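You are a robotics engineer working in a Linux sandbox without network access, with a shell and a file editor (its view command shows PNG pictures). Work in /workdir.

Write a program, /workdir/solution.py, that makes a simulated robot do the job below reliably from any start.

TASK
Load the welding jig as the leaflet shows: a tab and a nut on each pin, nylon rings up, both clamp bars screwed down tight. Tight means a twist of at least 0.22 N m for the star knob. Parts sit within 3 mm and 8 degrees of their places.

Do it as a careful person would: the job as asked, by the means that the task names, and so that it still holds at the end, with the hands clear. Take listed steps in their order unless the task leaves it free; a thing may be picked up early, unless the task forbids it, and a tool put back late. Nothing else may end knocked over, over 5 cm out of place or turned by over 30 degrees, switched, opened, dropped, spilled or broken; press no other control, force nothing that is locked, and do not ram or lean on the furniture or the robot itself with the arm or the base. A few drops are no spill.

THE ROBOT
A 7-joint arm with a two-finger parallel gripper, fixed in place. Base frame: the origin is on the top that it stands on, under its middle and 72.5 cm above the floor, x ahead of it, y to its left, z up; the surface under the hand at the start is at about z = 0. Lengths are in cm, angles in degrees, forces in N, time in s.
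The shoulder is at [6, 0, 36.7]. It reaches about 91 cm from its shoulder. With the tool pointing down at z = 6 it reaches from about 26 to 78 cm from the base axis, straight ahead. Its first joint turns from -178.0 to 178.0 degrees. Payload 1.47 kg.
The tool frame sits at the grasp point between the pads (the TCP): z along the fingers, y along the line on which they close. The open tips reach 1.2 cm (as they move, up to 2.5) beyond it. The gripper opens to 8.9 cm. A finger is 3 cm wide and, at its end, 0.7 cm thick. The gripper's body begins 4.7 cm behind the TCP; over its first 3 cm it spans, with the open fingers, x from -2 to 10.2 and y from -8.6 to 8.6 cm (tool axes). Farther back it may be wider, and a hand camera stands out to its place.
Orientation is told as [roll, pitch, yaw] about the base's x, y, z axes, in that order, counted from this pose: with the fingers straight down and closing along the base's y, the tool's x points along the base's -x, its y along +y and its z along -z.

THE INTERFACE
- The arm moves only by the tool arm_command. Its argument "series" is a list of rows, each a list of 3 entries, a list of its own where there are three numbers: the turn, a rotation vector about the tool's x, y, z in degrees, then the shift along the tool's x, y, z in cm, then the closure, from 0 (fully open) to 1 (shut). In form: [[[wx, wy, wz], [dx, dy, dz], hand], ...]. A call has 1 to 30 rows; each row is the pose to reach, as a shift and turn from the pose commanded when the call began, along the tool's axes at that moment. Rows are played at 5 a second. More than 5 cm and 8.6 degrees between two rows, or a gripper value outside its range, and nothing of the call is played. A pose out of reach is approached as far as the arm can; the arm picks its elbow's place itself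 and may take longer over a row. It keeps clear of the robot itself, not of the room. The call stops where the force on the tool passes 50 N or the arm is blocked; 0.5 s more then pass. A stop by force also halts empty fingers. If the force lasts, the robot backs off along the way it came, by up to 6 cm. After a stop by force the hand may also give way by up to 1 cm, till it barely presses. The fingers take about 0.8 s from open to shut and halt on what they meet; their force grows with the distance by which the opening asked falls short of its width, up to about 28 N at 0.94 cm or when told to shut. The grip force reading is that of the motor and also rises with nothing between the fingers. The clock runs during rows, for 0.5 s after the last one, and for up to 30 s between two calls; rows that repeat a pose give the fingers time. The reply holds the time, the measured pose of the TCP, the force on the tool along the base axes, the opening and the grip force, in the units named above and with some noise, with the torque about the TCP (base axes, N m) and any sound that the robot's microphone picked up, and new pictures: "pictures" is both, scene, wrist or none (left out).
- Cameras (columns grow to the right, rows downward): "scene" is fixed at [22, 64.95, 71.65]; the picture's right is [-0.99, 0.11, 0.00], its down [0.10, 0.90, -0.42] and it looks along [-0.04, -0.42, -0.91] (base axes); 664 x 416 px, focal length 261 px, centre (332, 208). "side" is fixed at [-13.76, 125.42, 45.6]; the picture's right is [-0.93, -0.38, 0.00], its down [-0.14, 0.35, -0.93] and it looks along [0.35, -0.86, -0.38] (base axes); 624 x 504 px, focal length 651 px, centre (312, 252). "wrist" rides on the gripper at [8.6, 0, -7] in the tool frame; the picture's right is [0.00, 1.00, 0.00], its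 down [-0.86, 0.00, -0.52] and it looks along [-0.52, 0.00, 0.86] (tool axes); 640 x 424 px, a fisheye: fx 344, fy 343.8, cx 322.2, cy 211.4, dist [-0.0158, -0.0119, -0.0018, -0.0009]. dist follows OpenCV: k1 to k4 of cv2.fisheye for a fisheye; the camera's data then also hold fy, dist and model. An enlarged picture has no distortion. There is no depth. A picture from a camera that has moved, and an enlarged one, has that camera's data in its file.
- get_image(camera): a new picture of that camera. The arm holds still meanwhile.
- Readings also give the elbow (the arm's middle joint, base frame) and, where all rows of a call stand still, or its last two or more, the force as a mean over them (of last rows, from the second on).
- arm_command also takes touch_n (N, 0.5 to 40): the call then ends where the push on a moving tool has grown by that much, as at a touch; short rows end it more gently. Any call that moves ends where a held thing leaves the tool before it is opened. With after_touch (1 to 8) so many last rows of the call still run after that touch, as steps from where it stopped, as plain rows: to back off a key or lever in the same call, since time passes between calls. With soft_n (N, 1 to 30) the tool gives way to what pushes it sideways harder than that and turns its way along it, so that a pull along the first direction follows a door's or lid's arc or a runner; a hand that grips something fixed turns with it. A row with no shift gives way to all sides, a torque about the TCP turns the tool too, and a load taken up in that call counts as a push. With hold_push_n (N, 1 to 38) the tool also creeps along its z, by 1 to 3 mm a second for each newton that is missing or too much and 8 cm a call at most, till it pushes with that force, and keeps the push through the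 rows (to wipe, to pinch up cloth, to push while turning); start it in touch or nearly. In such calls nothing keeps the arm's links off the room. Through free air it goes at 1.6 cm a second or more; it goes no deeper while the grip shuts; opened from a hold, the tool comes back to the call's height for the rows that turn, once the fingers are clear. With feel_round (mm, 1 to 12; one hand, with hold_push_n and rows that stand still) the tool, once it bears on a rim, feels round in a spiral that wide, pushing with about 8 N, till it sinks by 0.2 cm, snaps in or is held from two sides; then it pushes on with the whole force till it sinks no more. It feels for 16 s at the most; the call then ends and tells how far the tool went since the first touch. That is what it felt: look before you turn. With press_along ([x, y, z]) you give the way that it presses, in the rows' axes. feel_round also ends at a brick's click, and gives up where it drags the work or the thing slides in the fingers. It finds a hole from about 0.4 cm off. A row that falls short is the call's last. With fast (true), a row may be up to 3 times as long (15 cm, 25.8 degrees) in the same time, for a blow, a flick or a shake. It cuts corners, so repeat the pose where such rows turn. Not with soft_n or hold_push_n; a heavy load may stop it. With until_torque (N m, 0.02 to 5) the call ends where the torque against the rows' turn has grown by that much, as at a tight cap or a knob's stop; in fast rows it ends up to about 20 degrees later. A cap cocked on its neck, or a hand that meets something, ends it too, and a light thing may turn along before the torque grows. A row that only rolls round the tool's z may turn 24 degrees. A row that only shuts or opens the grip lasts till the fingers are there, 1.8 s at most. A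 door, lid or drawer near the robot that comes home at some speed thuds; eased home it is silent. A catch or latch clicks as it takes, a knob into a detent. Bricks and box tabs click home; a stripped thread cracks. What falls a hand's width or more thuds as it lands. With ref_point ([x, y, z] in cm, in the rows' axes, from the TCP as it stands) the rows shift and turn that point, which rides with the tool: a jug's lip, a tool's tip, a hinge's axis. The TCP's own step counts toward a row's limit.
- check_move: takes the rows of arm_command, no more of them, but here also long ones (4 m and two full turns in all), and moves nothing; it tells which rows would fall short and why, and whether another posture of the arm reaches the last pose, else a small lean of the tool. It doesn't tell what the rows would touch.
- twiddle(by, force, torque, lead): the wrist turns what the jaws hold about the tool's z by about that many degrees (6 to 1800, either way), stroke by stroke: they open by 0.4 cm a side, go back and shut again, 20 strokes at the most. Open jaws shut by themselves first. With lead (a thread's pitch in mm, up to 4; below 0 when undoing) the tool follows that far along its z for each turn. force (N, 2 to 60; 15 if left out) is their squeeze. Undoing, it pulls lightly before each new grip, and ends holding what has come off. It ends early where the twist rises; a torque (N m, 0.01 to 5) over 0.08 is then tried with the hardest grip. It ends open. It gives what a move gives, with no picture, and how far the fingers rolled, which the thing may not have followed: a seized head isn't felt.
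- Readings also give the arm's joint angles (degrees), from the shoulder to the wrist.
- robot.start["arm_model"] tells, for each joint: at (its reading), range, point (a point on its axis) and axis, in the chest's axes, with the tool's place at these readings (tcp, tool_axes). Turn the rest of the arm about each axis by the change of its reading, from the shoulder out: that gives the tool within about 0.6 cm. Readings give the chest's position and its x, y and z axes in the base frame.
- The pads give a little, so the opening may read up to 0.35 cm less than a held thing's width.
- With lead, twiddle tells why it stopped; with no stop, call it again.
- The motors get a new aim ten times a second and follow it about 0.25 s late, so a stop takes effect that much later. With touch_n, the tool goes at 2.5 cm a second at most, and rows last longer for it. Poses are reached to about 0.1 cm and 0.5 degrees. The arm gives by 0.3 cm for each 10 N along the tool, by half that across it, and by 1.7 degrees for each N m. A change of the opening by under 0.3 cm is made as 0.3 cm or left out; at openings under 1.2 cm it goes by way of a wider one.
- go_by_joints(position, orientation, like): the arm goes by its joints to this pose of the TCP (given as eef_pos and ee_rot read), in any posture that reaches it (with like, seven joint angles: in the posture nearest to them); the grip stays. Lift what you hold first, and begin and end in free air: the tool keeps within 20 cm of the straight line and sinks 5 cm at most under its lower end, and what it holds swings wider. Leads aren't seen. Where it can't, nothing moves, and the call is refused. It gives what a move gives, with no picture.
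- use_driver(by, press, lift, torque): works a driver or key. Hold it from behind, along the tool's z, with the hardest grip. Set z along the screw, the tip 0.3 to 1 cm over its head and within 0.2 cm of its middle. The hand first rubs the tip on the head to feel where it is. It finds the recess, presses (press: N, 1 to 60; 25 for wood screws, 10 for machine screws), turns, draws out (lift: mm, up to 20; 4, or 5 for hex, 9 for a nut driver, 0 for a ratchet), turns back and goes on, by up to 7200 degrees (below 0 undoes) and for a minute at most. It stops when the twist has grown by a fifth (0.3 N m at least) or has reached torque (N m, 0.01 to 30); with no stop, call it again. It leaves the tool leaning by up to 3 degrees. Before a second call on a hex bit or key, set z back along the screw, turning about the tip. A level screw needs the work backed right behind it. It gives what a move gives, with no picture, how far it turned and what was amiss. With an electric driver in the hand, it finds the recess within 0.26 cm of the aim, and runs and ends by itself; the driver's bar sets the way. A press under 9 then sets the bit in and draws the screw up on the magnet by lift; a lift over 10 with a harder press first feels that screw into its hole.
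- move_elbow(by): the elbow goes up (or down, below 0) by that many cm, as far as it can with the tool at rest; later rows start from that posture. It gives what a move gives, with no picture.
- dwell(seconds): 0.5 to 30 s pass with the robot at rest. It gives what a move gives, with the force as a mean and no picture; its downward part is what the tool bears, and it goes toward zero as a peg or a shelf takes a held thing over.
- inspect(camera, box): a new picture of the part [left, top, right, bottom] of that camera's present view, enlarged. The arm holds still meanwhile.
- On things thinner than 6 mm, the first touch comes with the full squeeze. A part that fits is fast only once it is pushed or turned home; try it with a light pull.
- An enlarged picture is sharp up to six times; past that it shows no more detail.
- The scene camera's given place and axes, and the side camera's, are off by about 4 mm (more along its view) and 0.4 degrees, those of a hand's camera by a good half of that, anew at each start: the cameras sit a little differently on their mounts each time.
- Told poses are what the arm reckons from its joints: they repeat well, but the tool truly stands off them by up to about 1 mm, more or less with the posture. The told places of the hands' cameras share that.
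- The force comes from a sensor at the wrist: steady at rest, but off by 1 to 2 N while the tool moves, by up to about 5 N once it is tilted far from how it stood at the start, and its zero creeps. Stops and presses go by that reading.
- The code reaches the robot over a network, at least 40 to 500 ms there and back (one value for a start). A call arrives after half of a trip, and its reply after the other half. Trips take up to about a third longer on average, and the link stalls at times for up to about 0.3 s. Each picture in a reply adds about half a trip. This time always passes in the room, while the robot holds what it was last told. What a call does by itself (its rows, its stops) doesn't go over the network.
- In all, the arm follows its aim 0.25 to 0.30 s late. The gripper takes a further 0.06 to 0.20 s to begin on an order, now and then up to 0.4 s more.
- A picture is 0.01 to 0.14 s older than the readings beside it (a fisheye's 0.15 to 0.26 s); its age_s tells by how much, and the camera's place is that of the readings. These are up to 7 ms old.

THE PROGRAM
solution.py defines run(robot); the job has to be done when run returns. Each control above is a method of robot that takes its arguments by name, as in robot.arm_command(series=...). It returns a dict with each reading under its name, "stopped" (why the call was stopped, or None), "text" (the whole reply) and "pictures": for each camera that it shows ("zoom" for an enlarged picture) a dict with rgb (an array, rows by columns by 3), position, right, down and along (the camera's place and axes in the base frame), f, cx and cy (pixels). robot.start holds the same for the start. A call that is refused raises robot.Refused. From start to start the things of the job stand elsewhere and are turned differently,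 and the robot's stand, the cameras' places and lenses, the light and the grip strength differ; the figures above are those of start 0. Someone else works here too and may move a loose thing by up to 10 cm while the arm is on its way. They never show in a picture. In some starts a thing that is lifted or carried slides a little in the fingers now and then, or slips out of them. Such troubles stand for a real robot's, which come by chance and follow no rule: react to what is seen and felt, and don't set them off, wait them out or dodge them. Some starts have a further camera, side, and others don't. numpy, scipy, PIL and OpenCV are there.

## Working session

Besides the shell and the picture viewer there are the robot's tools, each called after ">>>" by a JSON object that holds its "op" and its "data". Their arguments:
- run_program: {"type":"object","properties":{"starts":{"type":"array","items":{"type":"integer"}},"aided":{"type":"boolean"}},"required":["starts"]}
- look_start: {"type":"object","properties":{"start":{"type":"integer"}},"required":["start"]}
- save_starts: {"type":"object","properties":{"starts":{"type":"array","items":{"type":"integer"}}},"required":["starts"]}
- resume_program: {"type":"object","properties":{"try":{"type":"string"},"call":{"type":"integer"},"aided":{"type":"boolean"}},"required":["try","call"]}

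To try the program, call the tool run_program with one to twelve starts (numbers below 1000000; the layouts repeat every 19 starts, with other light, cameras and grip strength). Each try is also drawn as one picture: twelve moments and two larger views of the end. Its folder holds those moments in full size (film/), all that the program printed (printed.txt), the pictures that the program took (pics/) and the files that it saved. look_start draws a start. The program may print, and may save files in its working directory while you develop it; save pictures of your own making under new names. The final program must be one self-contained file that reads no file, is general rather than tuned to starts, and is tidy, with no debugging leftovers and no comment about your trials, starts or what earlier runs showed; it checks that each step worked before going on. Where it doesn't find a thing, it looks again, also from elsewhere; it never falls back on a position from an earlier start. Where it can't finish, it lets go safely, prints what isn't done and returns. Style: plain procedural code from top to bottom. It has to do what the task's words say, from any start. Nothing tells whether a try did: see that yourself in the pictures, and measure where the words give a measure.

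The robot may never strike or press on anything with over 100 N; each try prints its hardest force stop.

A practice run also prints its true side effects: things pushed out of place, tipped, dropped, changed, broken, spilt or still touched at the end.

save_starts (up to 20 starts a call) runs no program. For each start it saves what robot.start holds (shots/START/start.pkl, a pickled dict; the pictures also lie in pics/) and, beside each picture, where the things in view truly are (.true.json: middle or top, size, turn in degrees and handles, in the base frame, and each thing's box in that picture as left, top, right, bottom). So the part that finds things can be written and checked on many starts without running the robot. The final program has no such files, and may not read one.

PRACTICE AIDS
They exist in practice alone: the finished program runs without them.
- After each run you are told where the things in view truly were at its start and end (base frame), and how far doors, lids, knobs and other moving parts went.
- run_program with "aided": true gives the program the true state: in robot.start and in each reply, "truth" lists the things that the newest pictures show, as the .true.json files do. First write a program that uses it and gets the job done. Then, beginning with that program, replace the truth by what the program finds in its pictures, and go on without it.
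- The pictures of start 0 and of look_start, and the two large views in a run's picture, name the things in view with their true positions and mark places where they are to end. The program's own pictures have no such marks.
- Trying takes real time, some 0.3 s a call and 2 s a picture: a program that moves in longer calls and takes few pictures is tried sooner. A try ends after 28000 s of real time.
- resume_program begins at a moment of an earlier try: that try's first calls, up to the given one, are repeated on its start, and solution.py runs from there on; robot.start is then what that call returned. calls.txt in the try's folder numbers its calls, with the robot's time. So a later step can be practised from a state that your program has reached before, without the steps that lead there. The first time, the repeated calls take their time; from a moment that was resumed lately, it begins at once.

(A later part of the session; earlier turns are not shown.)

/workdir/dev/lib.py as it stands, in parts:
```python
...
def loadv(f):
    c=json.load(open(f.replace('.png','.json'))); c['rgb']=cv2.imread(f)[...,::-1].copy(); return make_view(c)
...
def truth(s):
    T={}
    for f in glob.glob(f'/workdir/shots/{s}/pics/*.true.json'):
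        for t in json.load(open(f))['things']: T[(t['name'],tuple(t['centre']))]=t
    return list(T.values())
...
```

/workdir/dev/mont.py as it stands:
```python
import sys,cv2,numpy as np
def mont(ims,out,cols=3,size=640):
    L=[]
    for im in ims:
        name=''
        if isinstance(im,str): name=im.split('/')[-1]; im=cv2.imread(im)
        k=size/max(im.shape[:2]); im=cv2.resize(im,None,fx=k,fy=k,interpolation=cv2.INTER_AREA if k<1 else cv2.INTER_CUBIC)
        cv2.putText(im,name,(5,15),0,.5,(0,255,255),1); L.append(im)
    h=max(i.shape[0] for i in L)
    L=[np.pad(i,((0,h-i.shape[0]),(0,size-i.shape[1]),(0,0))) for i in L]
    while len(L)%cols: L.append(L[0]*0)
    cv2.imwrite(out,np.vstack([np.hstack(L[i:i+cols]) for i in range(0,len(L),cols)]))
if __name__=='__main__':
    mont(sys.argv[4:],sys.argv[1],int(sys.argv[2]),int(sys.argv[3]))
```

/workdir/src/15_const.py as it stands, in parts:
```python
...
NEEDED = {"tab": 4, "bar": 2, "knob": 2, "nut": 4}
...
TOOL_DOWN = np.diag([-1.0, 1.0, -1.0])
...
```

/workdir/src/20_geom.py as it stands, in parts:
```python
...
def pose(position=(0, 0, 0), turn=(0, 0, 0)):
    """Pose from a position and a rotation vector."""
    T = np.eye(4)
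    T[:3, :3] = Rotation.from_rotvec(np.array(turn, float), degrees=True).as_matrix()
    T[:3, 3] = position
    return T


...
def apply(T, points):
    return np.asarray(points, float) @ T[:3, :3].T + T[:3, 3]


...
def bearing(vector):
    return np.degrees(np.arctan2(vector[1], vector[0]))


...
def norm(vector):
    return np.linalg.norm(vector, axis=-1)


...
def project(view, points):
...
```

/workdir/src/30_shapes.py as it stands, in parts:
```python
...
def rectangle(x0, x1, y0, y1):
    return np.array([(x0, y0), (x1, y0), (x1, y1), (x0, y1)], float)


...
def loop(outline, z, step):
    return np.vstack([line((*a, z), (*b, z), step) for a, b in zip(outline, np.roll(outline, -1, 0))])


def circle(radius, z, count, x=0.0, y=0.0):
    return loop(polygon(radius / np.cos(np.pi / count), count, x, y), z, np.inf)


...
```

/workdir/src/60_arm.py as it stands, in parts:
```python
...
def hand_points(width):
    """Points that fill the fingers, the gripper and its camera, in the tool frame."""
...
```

```bash
cd /workdir && ls runs/006_start18 | head -20; tail -45 runs/006_start18/solution.py; cat runs/006_start18/printed.txt runs/006_start18/log.txt 2>/dev/null | cut -c1-260 | head -70
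```

```text
calls.txt
film
film.png
pics
printed.txt
solution.py
        td=np.hypot(x,y)+1e-9; t=td.copy(); k=c['dist']
        for _ in range(8): t=td/(1+k[0]*t**2+k[1]*t**4+k[2]*t**6+k[3]*t**8)
        x,y=x*np.tan(t)/td,y*np.tan(t)/td
    return x[...,None]*np.array(c['right'])+y[...,None]*np.array(c['down'])+np.array(c['along'])
def onplane(c,uv,z):
    d=ray(c,uv); return np.array(c['position'])+d*((z-c['position'][2])/d[...,2])[...,None]
def load(f):
    import json
    c=json.load(open(f.replace('.png','.json'))); c={k:(np.array(v) if isinstance(v,list) else v) for k,v in c.items()}
    c['rgb']=cv2.imread(f)[...,::-1].copy(); return c
def zoom(robot,cam,P,half):
    c=robot.start['pictures'][cam]; H,W=c['rgb'].shape[:2]
    u,v=project(c,P); u=np.clip(u,half,W-half); v=np.clip(v,half,H-half)
    r=robot.inspect(camera=cam,box=[int(u-half),int(v-half),int(u+half),int(v+half)])
def gj(robot,p,R,like=None):
    e=Rot.from_matrix(R@R0).as_euler('xyz',degrees=True)
    kw={} if like is None else dict(like=like)
    try:
        r=note(robot.go_by_joints(position=list(p),orientation=list(e),**kw)); print('GJ',p,r['eef_pos'],r['ee_rot'],r['joint angles'],r['clock'],r['text'].split('\n')[-1], r['stopped'])
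    except robot.Refused as x: print('refused',x)
def chk(robot,p,R,hand=0.6):
    d=S.R.T@(np.array(p)-S.p); w=Rot.from_matrix(S.R.T@R).as_rotvec(degrees=True)
    r=robot.check_move(series=[[list(w),list(d),hand]]); print('CHK',p,{k:v for k,v in r.items() if k!='pictures'})
def run(robot):
    note(robot.start)
    c=robot.start['pictures']['side']
    p=np.array([35,45,22.]); az=np.degrees(np.arctan2(*(c['position']-p)[1::-1]))
    move(robot,p,down(az+180+0),0.75,hold=5,pictures='wrist')
    zoom(robot,'side',p+[0,0,6],120)
    move(robot,p,down(az+90),0.75,hold=2)
    zoom(robot,'side',p+[0,0,6],120)
    zoom(robot,'side',[0,0,8],120)
    for h in (0.1,0.3,0.5,0.7,0.9,1.0): move(robot,p,down(az+90),h,hold=3)
    print(S.r['text'])
    gj(robot,[30,-7,15],down(-20),[-15,0,0,150,0,20,0])
    zoom(robot,'scene',[0,0,8],80)
    chk(robot,[16,-7,2.6],down(-35))
    chk(robot,[16,-7,2.6],down(-35,-20))
    chk(robot,[16,-7,2.6],down(-35,-35))
    chk(robot,[16,-7,2.6],down(135,35))
    chk(robot,[20,-1,3],down(0,-20))
    chk(robot,[20,-1,3],down(0,0))
    chk(robot,[26,-1,3],down(0,0))
    chk(robot,[85,-1,3],down(0,0))
    r=note(robot.move_elbow(by=20)); print(r['text'])
move [35. 45. 22.] -> [34.99, 45.03, 21.96] [-0.1, 0.2, 51.6] [54.8, 19.5, 2.7, 110.2, -1.2, 50.6, -173.5] None t 3.0 w 2.2 F [-0.2, 0.0, 0.2]
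move [35. 45. 22.] -> [35.01, 44.98, 22.01] [0.0, 0.1, -38.4] [65.7, 19.5, -9.3, 110.5, 4.1, 50.3, -87.2] None t 6.6 w 2.2 F [-0.1, 0.1, 0.1]
move [35. 45. 22.] -> [35.0, 44.98, 22.03] [0.0, 0.1, -38.4] [65.7, 19.5, -9.3, 110.5, 4.1, 50.3, -87.3] None t 8.3 w 8.03 F [0.0, 0.0, 0.1]
move [35. 45. 22.] -> [35.0, 44.98, 22.03] [0.0, 0.1, -38.4] [65.7, 19.5, -9.3, 110.5, 4.1, 50.3, -87.3] None t 9.8 w 6.23 F [-0.1, 0.0, 0.0]
move [35. 45. 22.] -> [35.0, 44.98, 22.02] [0.0, 0.1, -38.9] [65.7, 19.5, -9.3, 110.5, 4.1, 50.3, -86.8] None t 11.2 w 4.43 F [0.0, 0.0, 0.1]
move [35. 45. 22.] -> [34.98, 45.02, 21.92] [0.1, -0.1, -38.4] [65.8, 19.6, -9.2, 110.5, 3.8, 50.1, -86.9] None t 12.6 w 2.63 F [-0.2, 0.0, 0.4]
move [35. 45. 22.] -> [35.07, 44.97, 22.02] [0.1, -0.2, -38.4] [65.7, 19.5, -9.3, 110.4, 3.8, 50.3, -87.0] None t 14.0 w 0.86 F [-0.1, 0.0, 0.1]
move [35. 45. 22.] -> [34.99, 45.04, 22.0] [0.1, -0.2, -38.4] [65.8, 19.5, -9.2, 110.4, 3.8, 50.3, -86.9] None t 15.5 w 0.0 F [0.0, -0.1, 0.3]
clock: 15.5
eef_pos: [34.99, 45.04, 22.0]
ee_rot: [0.1, -0.2, -38.4]
ft_force: [0.0, -0.1, 0.3]
mean force: [0.01, -0.05, 0.24]
torque: [0.02, 0.0, 0.0]
width: 0.0
gripper_force: 22.5
joint angles: [65.8, 19.5, -9.2, 110.4, 3.8, 50.3, -86.9]
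elbow: [12.82, 13.01, 62.6]
joints allow a turn about the tool's z of: [290.0, -90.0]
chest position: [-0.0, 0.01, 36.68]
chest axes: [[1.0, 0.0, 0.0], [0.0, 1.0, 0.0], [0.0, 0.0, 1.0]]
GJ [30, -7, 15] [29.96, -7.04, 14.95] [-0.3, 0.1, 159.8] [-2.4, -22.6, -18.4, 172.6, -13.7, 29.5, 12.8] 18.2 chest axes: [[1.0, 0.0, 0.0], [0.0, 1.0, 0.0], [0.0, 0.0, 1.0]] None
CHK [16, -7, 2.6] {'stopped': None, 'text': "would fall short: row 1 (row 1: the arm would meet the robot's body; short by 2.6 cm and 2.0 degrees; no clear posture reaches the last pose from here; it does with the tool turned by [-5.0, 30.0, 0.0] degrees about
CHK [16, -7, 2.6] {'stopped': None, 'text': "would fall short: row 1 (row 1: the arm would meet the robot's body; short by 0.4 cm and 1.0 degrees; no clear posture reaches the last pose from here; it does with the tool turned by [-12.0, 8.0, 5.0] degrees about
CHK [16, -7, 2.6] {'stopped': None, 'text': 'every row is in reach', 'every row is in reach': '', 'truth': [{'name': 'strap tab', 'centre': [63.5, 52.7, 2.3], 'size': [5.8, 4.0, 0.6], 'yaw': -59.0, 'tilt': 0, 'foot_top_z': [2.0, 2.6]}, {'name': 'nylon insert n
CHK [16, -7, 2.6] {'stopped': None, 'text': "would fall short: row 1 (row 1: the arm would meet the robot's body; short by 1.3 cm and 11.0 degrees; no clear posture reaches the last pose from here; it does with the tool turned by [-9.0, 9.0, 9.0] degrees about
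CHK [20, -1, 3] {'stopped': None, 'text': 'every row is in reach', 'every row is in reach': '', 'truth': [{'name': 'strap tab', 'centre': [63.5, 52.7, 2.3], 'size': [5.8, 4.0, 0.6], 'yaw': -59.0, 'tilt': 0, 'foot_top_z': [2.0, 2.6]}, {'name': 'nylon insert nut
CHK [20, -1, 3] {'stopped': None, 'text': 'every row is in reach', 'every row is in reach': '', 'truth': [{'name': 'strap tab', 'centre': [63.5, 52.7, 2.3], 'size': [5.8, 4.0, 0.6], 'yaw': -59.0, 'tilt': 0, 'foot_top_z': [2.0, 2.6]}, {'name': 'nylon insert nut
CHK [26, -1, 3] {'stopped': None, 'text': 'every row is in reach', 'every row is in reach': '', 'truth': [{'name': 'strap tab', 'centre': [63.5, 52.7, 2.3], 'size': [5.8, 4.0, 0.6], 'yaw': -59.0, 'tilt': 0, 'foot_top_z': [2.0, 2.6]}, {'name': 'nylon insert nut
CHK [85, -1, 3] {'stopped': None, 'text': 'would fall short: row 1 (row 1: the arm is stretched; short by 7.2 cm and 3.0 degrees; no clear posture reaches the last pose from here)', 'would fall short': 'row 1 (row 1: the arm is stretched; short by 7.2 cm and 3
clock: 20.0
eef_pos: [30.01, -7.03, 14.98]
ee_rot: [-0.2, 0.1, 160.0]
ft_force: [0.0, 0.1, 0.1]
torque: [0.0, 0.01, 0.0]
width: 0.0
gripper_force: 22.3
joint angles: [-2.3, -22.5, -18.3, 172.5, -13.7, 29.6, 12.7]
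elbow: [-0.68, -1.38, 65.71]
out of reach, approached as far as the arm can: row 1
chest position: [-0.0, 0.01, 36.68]
chest axes: [[1.0, 0.0, 0.0], [0.0, 1.0, 0.0], [0.0, 0.0, 1.0]]
```

```bash
cd /workdir && python3 - <<'E'
exec(open('dev/lib.py').read())
for s in range(19):
    o=[]
    for t in truth(s):
        k=t['name'].split()[-1]
        if k not in NEEDED: continue
        x,y=t['centre'][:2]; r=norm(np.array([x-6,y])); d=max(x-14,-14.5-x,y-21,-14-y)
        if r<22 or d<6: o.append('%s(%.1f,%.1f)y%d r%.0f d%.1f'%(k,x,y,t['yaw'],r,d))
        if r>71: o.append('%s r%.0f a%d'%(k,r,abs((t['yaw']-bearing((x-6,y))+90)%180-90)))
    print(s,'; '.join(o))
E
```

```text
0 tab r75 a68; nut(22.5,-3.3)y-80 r17 d8.5; tab r79 a66; tab r72 a58; bar(19.8,18.7)y160 r23 d5.8
1 tab r77 a84; tab r77 a86; knob(19.8,-13.0)y29 r19 d5.8
2 nut(21.9,7.5)y-112 r18 d7.9; knob(18.7,-0.9)y49 r13 d4.7
3 tab r74 a68; nut(22.4,4.5)y-21 r17 d8.4; bar(17.6,-5.4)y-107 r13 d3.6
4 tab r72 a78; nut(3.4,-15.6)y129 r16 d1.6
5 tab(20.5,-4.8)y24 r15 d6.5; tab(23.5,-12.2)y21 r21 d9.5; bar r80 a68
6 tab r75 a55; nut(23.8,-10.0)y115 r20 d9.8
7 nut(20.0,-16.2)y34 r21 d6.0
8 tab(18.8,17.8)y33 r22 d4.8; tab(22.9,10.9)y30 r20 d8.9; nut(16.8,-18.8)y48 r22 d4.8
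9 tab r71 a74; tab r74 a72; bar(21.8,0.1)y-110 r16 d7.8
10 nut(15.4,-19.0)y137 r21 d5.0
11 tab r75 a67; tab r78 a65; nut(17.2,-17.0)y-99 r20 d3.2; tab r71 a56; knob(-9.1,-14.8)y-180 r21 d0.8; knob(11.6,-17.4)y49 r18 d3.4
12 tab r75 a65; tab r79 a63; tab r72 a54; bar(18.8,-5.8)y-82 r14 d4.8; bar(26.9,1.1)y136 r21 d12.9
13 tab r72 a63; tab r76 a62; bar(21.2,-1.3)y-159 r15 d7.2
14 tab(5.4,23.8)y89 r24 d2.8; tab(13.4,23.4)y86 r25 d2.4; nut r79 a58
15 tab r78 a62; tab r74 a63; tab r71 a56; knob(19.6,4.6)y51 r14 d5.6
16 tab r82 a74; tab r79 a75; tab r74 a69; tab r72 a80; knob(23.9,0.6)y173 r18 d9.9
17 tab r74 a69; nut(7.6,-19.4)y-15 r19 d5.4; knob(17.3,-19.7)y34 r23 d5.7
18 tab r78 a78; tab r76 a80; nut(27.1,2.5)y79 r21 d13.1; nut(15.7,-6.6)y35 r12 d1.7; knob(19.7,-1.1)y89 r14 d5.7
```

```bash
cd /workdir && ls runs/006_start18/pics | tr '\n' ' '; python3 - <<'E'
exec(open('dev/lib.py').read())
fs=sorted(glob.glob('runs/006_start18/pics/*zoom.png'))
ims=[]
def tl(p,e):
    T=pose(p); T[:3,:3]=Rotation.from_euler('xyz',e,degrees=True).as_matrix()@TOOL_DOWN; return T
for f,T in zip(fs,[tl([34.99,45.03,21.96],[-.1,.2,51.6]),tl([35.01,44.98,22.01],[0,.1,-38.4]),None,None]):
    v=loadv(f); k=1.4; im=cv2.resize((255*(v['rgb'][...,::-1]/255.)**.6).astype(np.uint8),None,fx=k,fy=k)
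    if T is not None:
        for p in project(v,apply(T,hand_points(2.2))): cv2.circle(im,tuple(int(x) for x in p*k),1,(0,255,0),-1)
        for p in project(v,apply(T,[(10.2,0,-4.7),(0,0,0)])): cv2.circle(im,tuple(int(x) for x in p*k),3,(0,0,255),-1)
    else:
        for p in project(v,np.vstack([loop(rectangle(-14.5,14,-14,21),z,1)[:,:3] for z in (7,10)]+[circle(13.5,0,60)[:,:3]])): cv2.circle(im,tuple(int(x) for x in p*k),1,(0,255,0),-1)
    ims.append(im)
mont(ims,'tmp/m.png',2,850)
E
```

```text
000_scene.json 000_scene.png 000_side.json 000_side.png 000_wrist.json 000_wrist.png 001_wrist.json 001_wrist.png 002_zoom.json 002_zoom.png 005_zoom.json 005_zoom.png 006_zoom.json 006_zoom.png 016_zoom.json 016_zoom.png 
```

View /workdir/tmp/m.png

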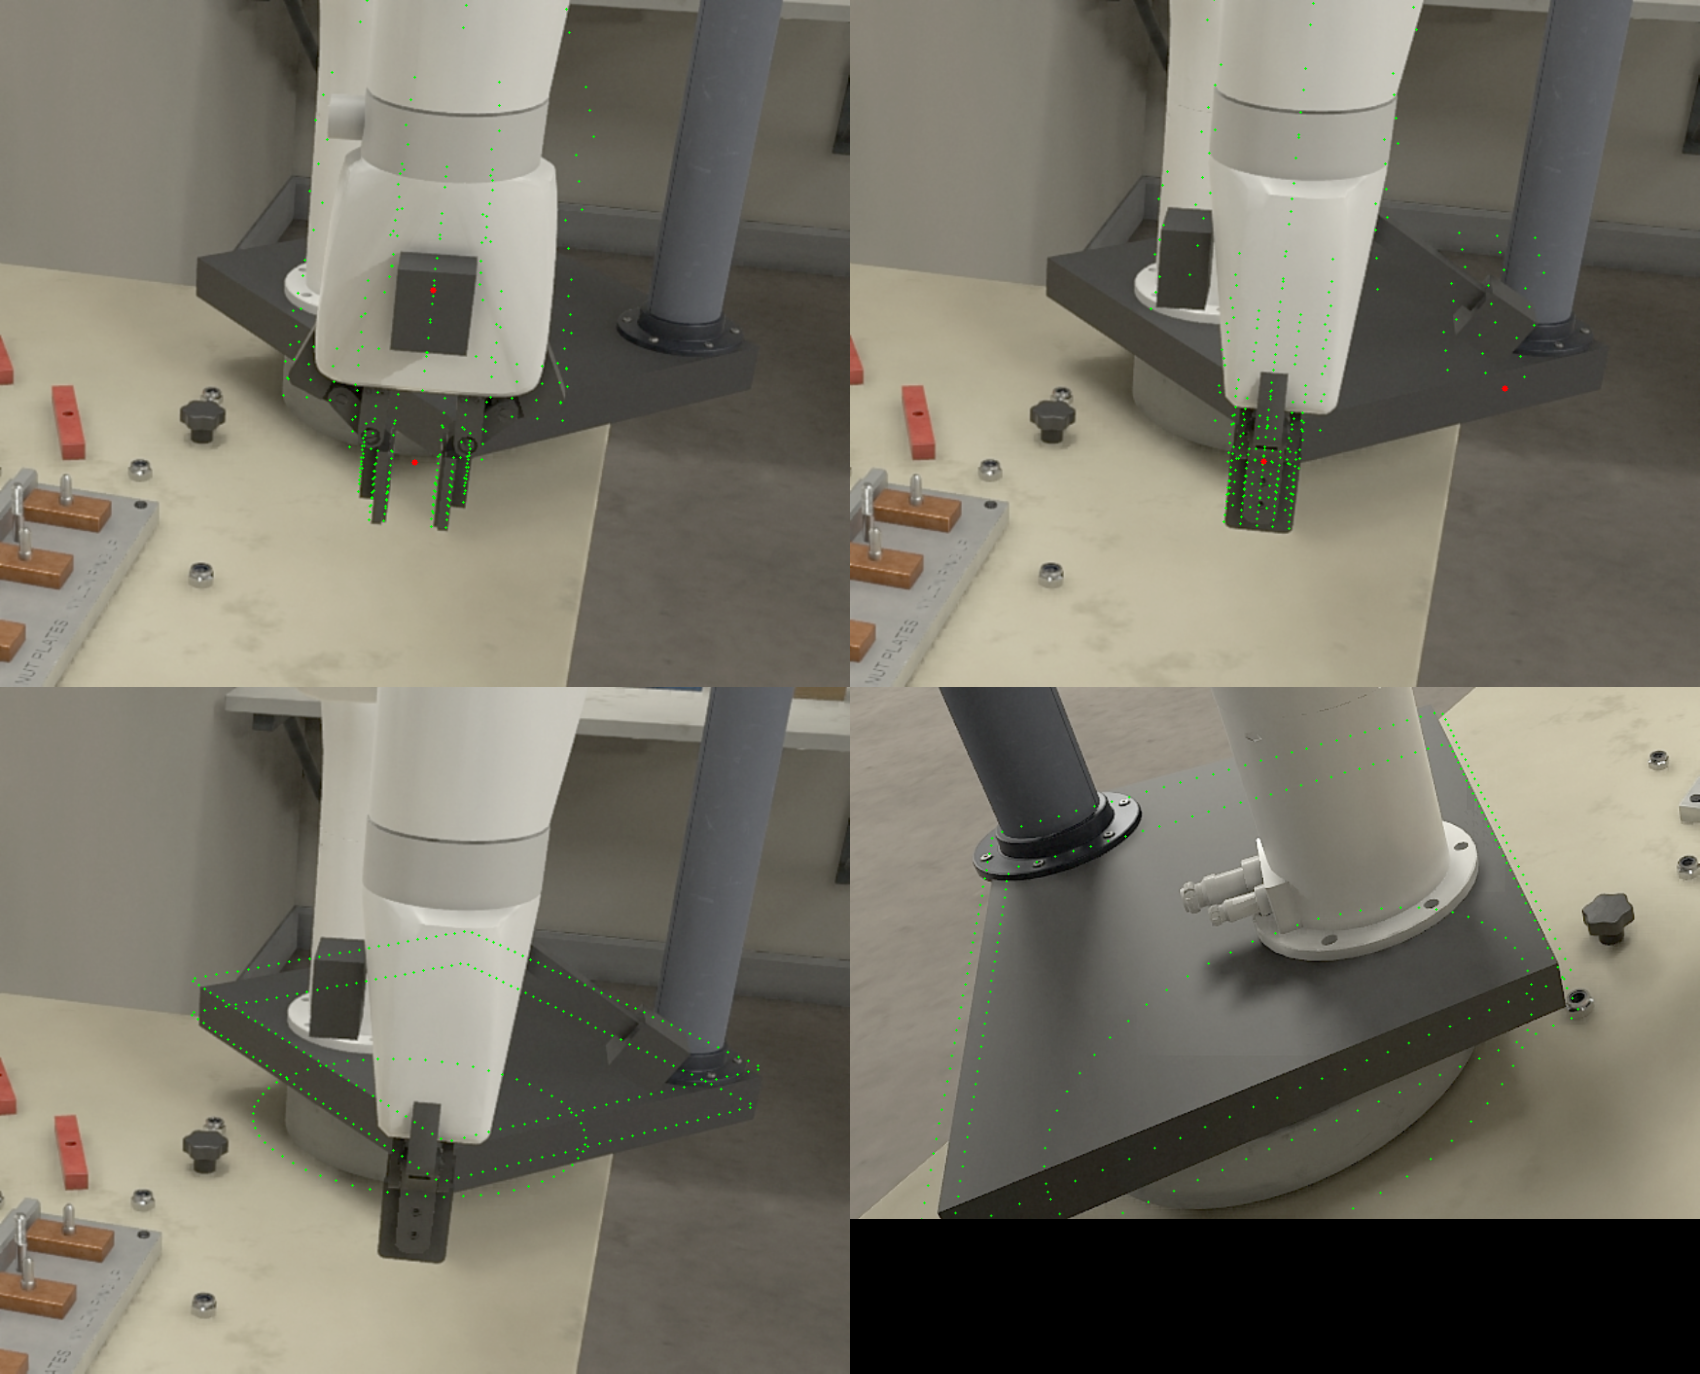

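```bash
cd /workdir && wc -l src/*.py && cat src/10_head.py src/15_const.py src/20_geom.py src/30_shapes.py
```

```text
   14 src/10_head.py
   37 src/15_const.py
  105 src/20_geom.py
  147 src/30_shapes.py
  122 src/40_fit.py
  115 src/50_find.py
  118 src/60_arm.py
  173 src/70_move.py
   57 src/75_jig.py
   89 src/78_survey.py
  134 src/80_plan.py
  217 src/85_act.py
   35 src/90_run.py
 1363 total
"""Load the welding jig: four tabs, four nuts, two clamp bars, two star knobs.

Lengths are in cm and angles in degrees. A pose is a 4 x 4 matrix in the base
frame. Things are found in pictures of the hand camera, and are located by
fitting the edges of their shapes.
"""
import functools
import itertools

import cv2
import numpy as np
from scipy import ndimage
from scipy.spatial.transform import Rotation

# The jig, in its own frame: x along the row of pins, y toward the fence, z up from the bench.
PINS = (-12.5, -4.5, 4.5, 12.5)
STUDS = (-8.5, 8.5)
STUD_Y, STUD_RADIUS, STUD_TOP = 2.05, 0.385, 5.9
PIN_RADIUS, PIN_TOP = 0.385, 5.0
PAD, PAD_TOP = (1.38, 2.87), 2.8
PLATE, PLATE_TOP = (16.9, -5.45, 5.9), 1.6
FENCE, FENCE_TOP = (15.0, 3.0, 4.17), 3.7
SCREW = (0.48, 1.73)

LEAFLET_SLOPE = 60.0
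CARTON_TOP = 10.0
RISER_TOP, BOARD_TOP = 2.0, 0.9
SYMMETRY = {"tab": 180, "nut": 60, "bar": 180, "knob": 60}
HALF_SIZE = {"tab": (2.9, 2.0, 0.3), "nut": (0.95, 0.82, 0.6), "bar": (5.5, 0.9, 0.7), "knob": (1.8, 1.8, 1.35)}
NEEDED = {"tab": 4, "bar": 2, "knob": 2, "nut": 4}
SEAT_HEIGHT = {"tab": 3.1, "nut": 4.0, "bar": 4.1, "knob": 6.85}
KNOB_TRAVEL, THREAD_PITCH_MM, TIGHTENING_TORQUE = 0.7, 1.25, 0.4
TIP_HEIGHT = {"tab": 0.12, "nut": 0.15, "bar": 0.45, "knob": 1.15}
BAR_SHIFTS = [(0, 1), (0, -1), (0, 2.5), (0, -2.5)] + [(skew, offset) for skew in (15, -15, 28, -28) for offset in (0, -2.5)]
TAB_SHIFTS = [(0, 0.8), (0, -0.8)]
GOOD_FIT = 0.5
LIFT = 4.0
FISHEYE_RIM = 335
SAFE_HEIGHT = 33.0

# The robot.
SHOULDER = np.array([6.0, 0.0, 36.7])
WRIST_LENGTH = 24.7
FOREARM_RADIUS = 6.5
JOINT_RESERVE = np.array([8, 5, 5, 3, 10, 8, 15])
TOOL_DOWN = np.diag([-1.0, 1.0, -1.0])
FULL_OPENING = 8.92
CAMERA_SLANT = 31.0
TRAVEL_MARGIN = 1.0


# ---------------------------------------------------------------- geometry

def pose(position=(0, 0, 0), turn=(0, 0, 0)):
    """Pose from a position and a rotation vector."""
    T = np.eye(4)
    T[:3, :3] = Rotation.from_rotvec(np.array(turn, float), degrees=True).as_matrix()
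    T[:3, 3] = position
    return T


def flat(x, y, z=0.0, yaw=0.0):
    return pose((x, y, z), (0, 0, yaw))


def inverse(T):
    return np.linalg.inv(T)


def apply(T, points):
    return np.asarray(points, float) @ T[:3, :3].T + T[:3, 3]


def turn_of(T):
    return Rotation.from_matrix(T[:3, :3]).as_rotvec(degrees=True)


def bearing(vector):
    return np.degrees(np.arctan2(vector[1], vector[0]))


def heading(angle):
    return np.array([np.cos(np.radians(angle)), np.sin(np.radians(angle)), 0.0])


def wrap(angle):
    return (angle + 180) % 360 - 180


def norm(vector):
    return np.linalg.norm(vector, axis=-1)


def unit(vector):
    return vector / (norm(vector)[..., None] + 1e-12)


def raised(T, height):
    return flat(0, 0, height) @ T


def lean_of(T):
    """Angle between the z axis of a pose and the vertical."""
    return np.degrees(np.arccos(np.clip(T[2, 2], -1, 1)))


def hand_pose(position, azimuth, tilt=0.0):
    """Fingers down with the camera toward azimuth; a tilt swings the tips toward the camera's side."""
    return flat(*position, azimuth) @ pose(turn=(180, 0, 0)) @ pose(turn=(0, tilt, 0))


# ---------------------------------------------------------------- cameras

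def make_view(picture):
    """A picture with its camera: pose T (x right, y down, z along) and lens."""
    T = np.eye(4)
    axes = np.column_stack([picture["right"], picture["down"], picture["along"]])
    T[:3, :3] = Rotation.from_matrix(axes).as_matrix()
    T[:3, 3] = picture["position"]
    return {"rgb": picture["rgb"], "T": T, "told": T, "blocks": [],
            "f": np.array([picture["f"], picture.get("fy", picture["f"])]),
            "centre": np.array([picture["cx"], picture["cy"]]) - 0.5,
            "dist": picture["dist"] if picture.get("model") == "fisheye" else None}


def project(view, points):
    local = (np.asarray(points, float) - view["T"][:3, 3]) @ view["T"][:3, :3]
    xy, z = local[..., :2], local[..., 2:]
    if view["dist"] is None:
        return view["centre"] + view["f"] * xy / np.maximum(z, 1e-3)
    radius = norm(xy)[..., None] + 1e-9
    angle = np.minimum(np.arctan2(radius, z), 1.35)
    angle = angle * (1 + sum(k * angle ** (2 * i + 2) for i, k in enumerate(view["dist"])))
    return view["centre"] + view["f"] * xy * angle / radius


def in_picture(view, pixels, margin=3):
    height, width = view["rgb"].shape[:2]
    inside = ((pixels >= margin) & (pixels <= np.array([width, height]) - 1 - margin)).all(-1)
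    if view["dist"] is not None:
        inside &= norm(pixels - view["centre"]) < FISHEYE_RIM
    return inside


def sample(image, pixels):
    """Values of an image at an array of pixel positions."""
    rows = np.asarray(pixels, np.float32).reshape(-1, 2)
    padded = np.resize(rows, (-(-len(rows) // 512), 512, 2))
    values = cv2.remap(image, padded, None, cv2.INTER_LINEAR, borderMode=cv2.BORDER_REPLICATE)
    return values.reshape(-1, *image.shape[2:])[:len(rows)].reshape(*pixels.shape[:-1], *image.shape[2:])


def pixels_per_cm(view, point):
    return view["f"][0] / norm(point - view["T"][:3, 3])


# ---------------------------------------------------------------- shapes
# A shape holds edge points with their tangents, upright round rods (x, y, radius,
# bottom, top), whose outline depends on the view, and convex solids that hide things.

def polygon(radius, corners, x=0.0, y=0.0):
    angles = np.radians(np.arange(corners) * 360 / corners)
    return np.column_stack([x + radius * np.cos(angles), y + radius * np.sin(angles)])


def rectangle(x0, x1, y0, y1):
    return np.array([(x0, y0), (x1, y0), (x1, y1), (x0, y1)], float)


def hull_of(points):
    """The convex outline round points, seen from above."""
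    return cv2.convexHull(np.array(points, np.float32)[:, :2].copy())[:, 0].astype(float)


def solid(outline, bottom, top):
    """Planes (normal, offset) of an upright convex prism."""
    along = unit(np.roll(outline, -1, 0) - outline)
    normals = np.column_stack([along[:, 1], -along[:, 0]])
    walls = np.column_stack([normals, np.zeros(len(outline)), (normals * outline).sum(1)])
    return np.vstack([walls, (0, 0, 1, top), (0, 0, -1, -bottom)])


def moved_solid(T, planes):
    normals = planes[:, :3] @ T[:3, :3].T
    return np.column_stack([normals, planes[:, 3] + normals @ T[:3, 3]])


def line(start, end, step):
    start, end = np.array(start, float), np.array(end, float)
    count = max(1, round(norm(end - start) / step))
    points = start + (np.arange(count)[:, None] + 0.5) / count * (end - start)
    return np.hstack([points, np.tile(unit(end - start), (count, 1))])


def loop(outline, z, step):
    return np.vstack([line((*a, z), (*b, z), step) for a, b in zip(outline, np.roll(outline, -1, 0))])


def circle(radius, z, count, x=0.0, y=0.0):
    return loop(polygon(radius / np.cos(np.pi / count), count, x, y), z, np.inf)


def prism_edges(outline, bottom, top, step):
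    uprights = [line((*corner, bottom), (*corner, top), step) for corner in outline]
    return np.vstack([loop(outline, bottom, step), loop(outline, top, step)] + uprights)


def make_shape(edges, solids, rods=()):
    return {"edges": np.vstack(edges), "solids": list(solids), "rods": list(rods)}


def jig_shape():
    plate = rectangle(-PLATE[0], PLATE[0], PLATE[1], PLATE[2])
    fence = rectangle(-FENCE[0], FENCE[0], FENCE[1], FENCE[2])
    edges = [loop(plate, PLATE_TOP, 0.5), line((-FENCE[0], FENCE[2], FENCE_TOP), (FENCE[0], FENCE[2], FENCE_TOP), 1.0)]
    solids = [solid(plate, 0, PLATE_TOP), solid(fence, PLATE_TOP, FENCE_TOP)]
    rods = []
    for x in (1 - PLATE[0], PLATE[0] - 1):
        edges += [circle(SCREW[0], SCREW[1], 12, x, y) for y in (PLATE[1] + 1, PLATE[2] - 1)]
    for x in PINS:
        pad = rectangle(x - PAD[0], x + PAD[0], -PAD[1], PAD[1])
        edges.append(prism_edges(pad, PLATE_TOP, PAD_TOP, 0.35))
        solids += [solid(pad, PLATE_TOP, PAD_TOP), solid(polygon(PIN_RADIUS, 8, x), PAD_TOP, PIN_TOP)]
        rods.append((x, 0, PIN_RADIUS, PAD_TOP + 0.8, PIN_TOP - 0.5))
    for x in STUDS:
        solids.append(solid(polygon(STUD_RADIUS, 8, x, STUD_Y), PLATE_TOP, STUD_TOP))
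        rods.append((x, STUD_Y, STUD_RADIUS, PLATE_TOP + 0.3, STUD_TOP - 0.3))
    return make_shape(edges, solids, rods)


def tab_shape():
    outline = rectangle(-2.9, 2.9, -2.0, 2.0)
    edges = [prism_edges(outline, -0.3, 0.3, 0.2), circle(0.6, 0.3, 24), circle(0.6, -0.3, 24)]
    return make_shape(edges, [solid(outline, -0.3, 0.3)])


def nut_shape():
    """Corners along x, the nylon ring on top."""
    hexagon = polygon(0.95, 6)
    edges = [prism_edges(hexagon, -0.51, 0.085, 0.12), circle(0.745, 0.6, 36), circle(0.575, 0.6, 36),
             circle(0.445, 0.52, 16), circle(0.45, -0.6, 24)]
    solids = [solid(hexagon, -0.51, 0.085), solid(polygon(0.745, 18), 0, 0.52)]
    return make_shape(edges, solids, [(0, 0, 0.745, 0.35, 0.6)])


def bar_shape():
    outline = rectangle(-5.5, 5.5, -0.9, 0.9)
    edges = [prism_edges(outline, -0.7, 0.7, 0.2), circle(0.47, 0.7, 28), circle(0.47, -0.7, 28)]
    return make_shape(edges, [solid(outline, -0.7, 0.7)])


def knob_shape():
    """A star with six lobes on a round hub."""
    star = polygon(1, 72) * (1.66 + 0.14 * np.cos(np.radians(np.arange(72) * 30))[:, None])
    edges = [loop(star, 0.28, np.inf), loop(0.98 * star, 1.315, np.inf), circle(0.885, -1.335, 24)]
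    solids = [solid(polygon(1.8, 6), 0.28, 1.315), solid(polygon(0.885, 12), -1.35, 0.3)]
    return make_shape(edges, solids, [(0, 0, 0.885, -1.35, 0.28)])


def leaflet_shape():
    """The sloping sheet with its printed frames; the origin is the middle of its foot."""
    lines = [(-21, 0, 21, 0), (-21, 30.4, 21, 30.4), (-21, 0, -21, 30.4), (21, 0, 21, 30.4),
             (-20, 0.9, 20, 0.9), (-20, 14.1, 20, 14.1), (-20, 27.3, 20, 27.3), (-10.1, 1, -10.1, 27),
             (0, 14, 0, 27), (10.1, 14, 10.1, 27), (5.05, 1, 5.05, 14), (-20.2, 1, -20.2, 27), (20.2, 1, 20.2, 27)]
    up = np.array([0, np.cos(np.radians(LEAFLET_SLOPE)), np.sin(np.radians(LEAFLET_SLOPE))])
    edges = [line((x0, 0, 0) + h0 * up, (x1, 0, 0) + h1 * up, 1.0) for x0, h0, x1, h1 in lines]
    return make_shape(edges, [np.vstack([solid(rectangle(-21, 21, 0, 19.5), 0, 26.5), (0, -up[2], up[1], 0)])])


def finger_reach(width):
    """How far the fingertips stand beyond the TCP at this opening."""
    return -3.0 + np.sqrt(5.5 ** 2 - (width / 2 - 0.9) ** 2)


def finger_solids(tool, width):
    """The fingers and their links, drawn generously, as things that hide the view."""
    tip, inner = finger_reach(width), width / 2 - 0.02
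    pieces = [(1.7, inner, inner + 0.9, tip - 5.5, tip + 0.2), (1.5, inner + 0.3, inner + 1.6, tip - 5.5, tip - 1.0),
              (1.8, inner + 0.1, inner + 3.0, tip - 7.0, tip - 3.4), (1.4, inner + 0.1, inner + 6.0, tip - 9.0, tip - 4.6)]
    return [moved_solid(tool, solid(rectangle(-half, half, *sorted((side * near, side * far))), back, front))
            for half, near, far, back, front in pieces for side in (-1, 1)]


def hidden(points, eye, solids, slack=0.04):
    """Which points lie behind one of the solids, seen from the eye."""
    rays = eye - points
    result = np.zeros(len(points), bool)
    for planes in solids:
        rate = rays @ planes[:, :3].T + 1e-12
        meet = (planes[:, 3] - slack - points @ planes[:, :3].T) / rate
        result |= np.where(rate < 0, meet, 0).max(1).clip(0) < np.where(rate > 0, meet, 1).min(1).clip(None, 1)
    return result


JIG = jig_shape()
LEAFLET = leaflet_shape()
SHAPES = {"tab": tab_shape(), "nut": nut_shape(), "bar": bar_shape(), "knob": knob_shape()}
RESTS = {"tab": [pose((0, 0, 0.3))],
         "nut": [pose((0, 0, 0.6)), pose((0, 0, 0.6), (180, 0, 0)), pose((0, 0, 0.82), (90, 0, 0))],
         "bar": [pose((0, 0, 0.7)), pose((0, 0, 0.9), (90, 0, 0))],
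         "knob": [pose((0, 0, 1.35)), pose((0, 0, 1.35), (180, 0, 0))]}
```

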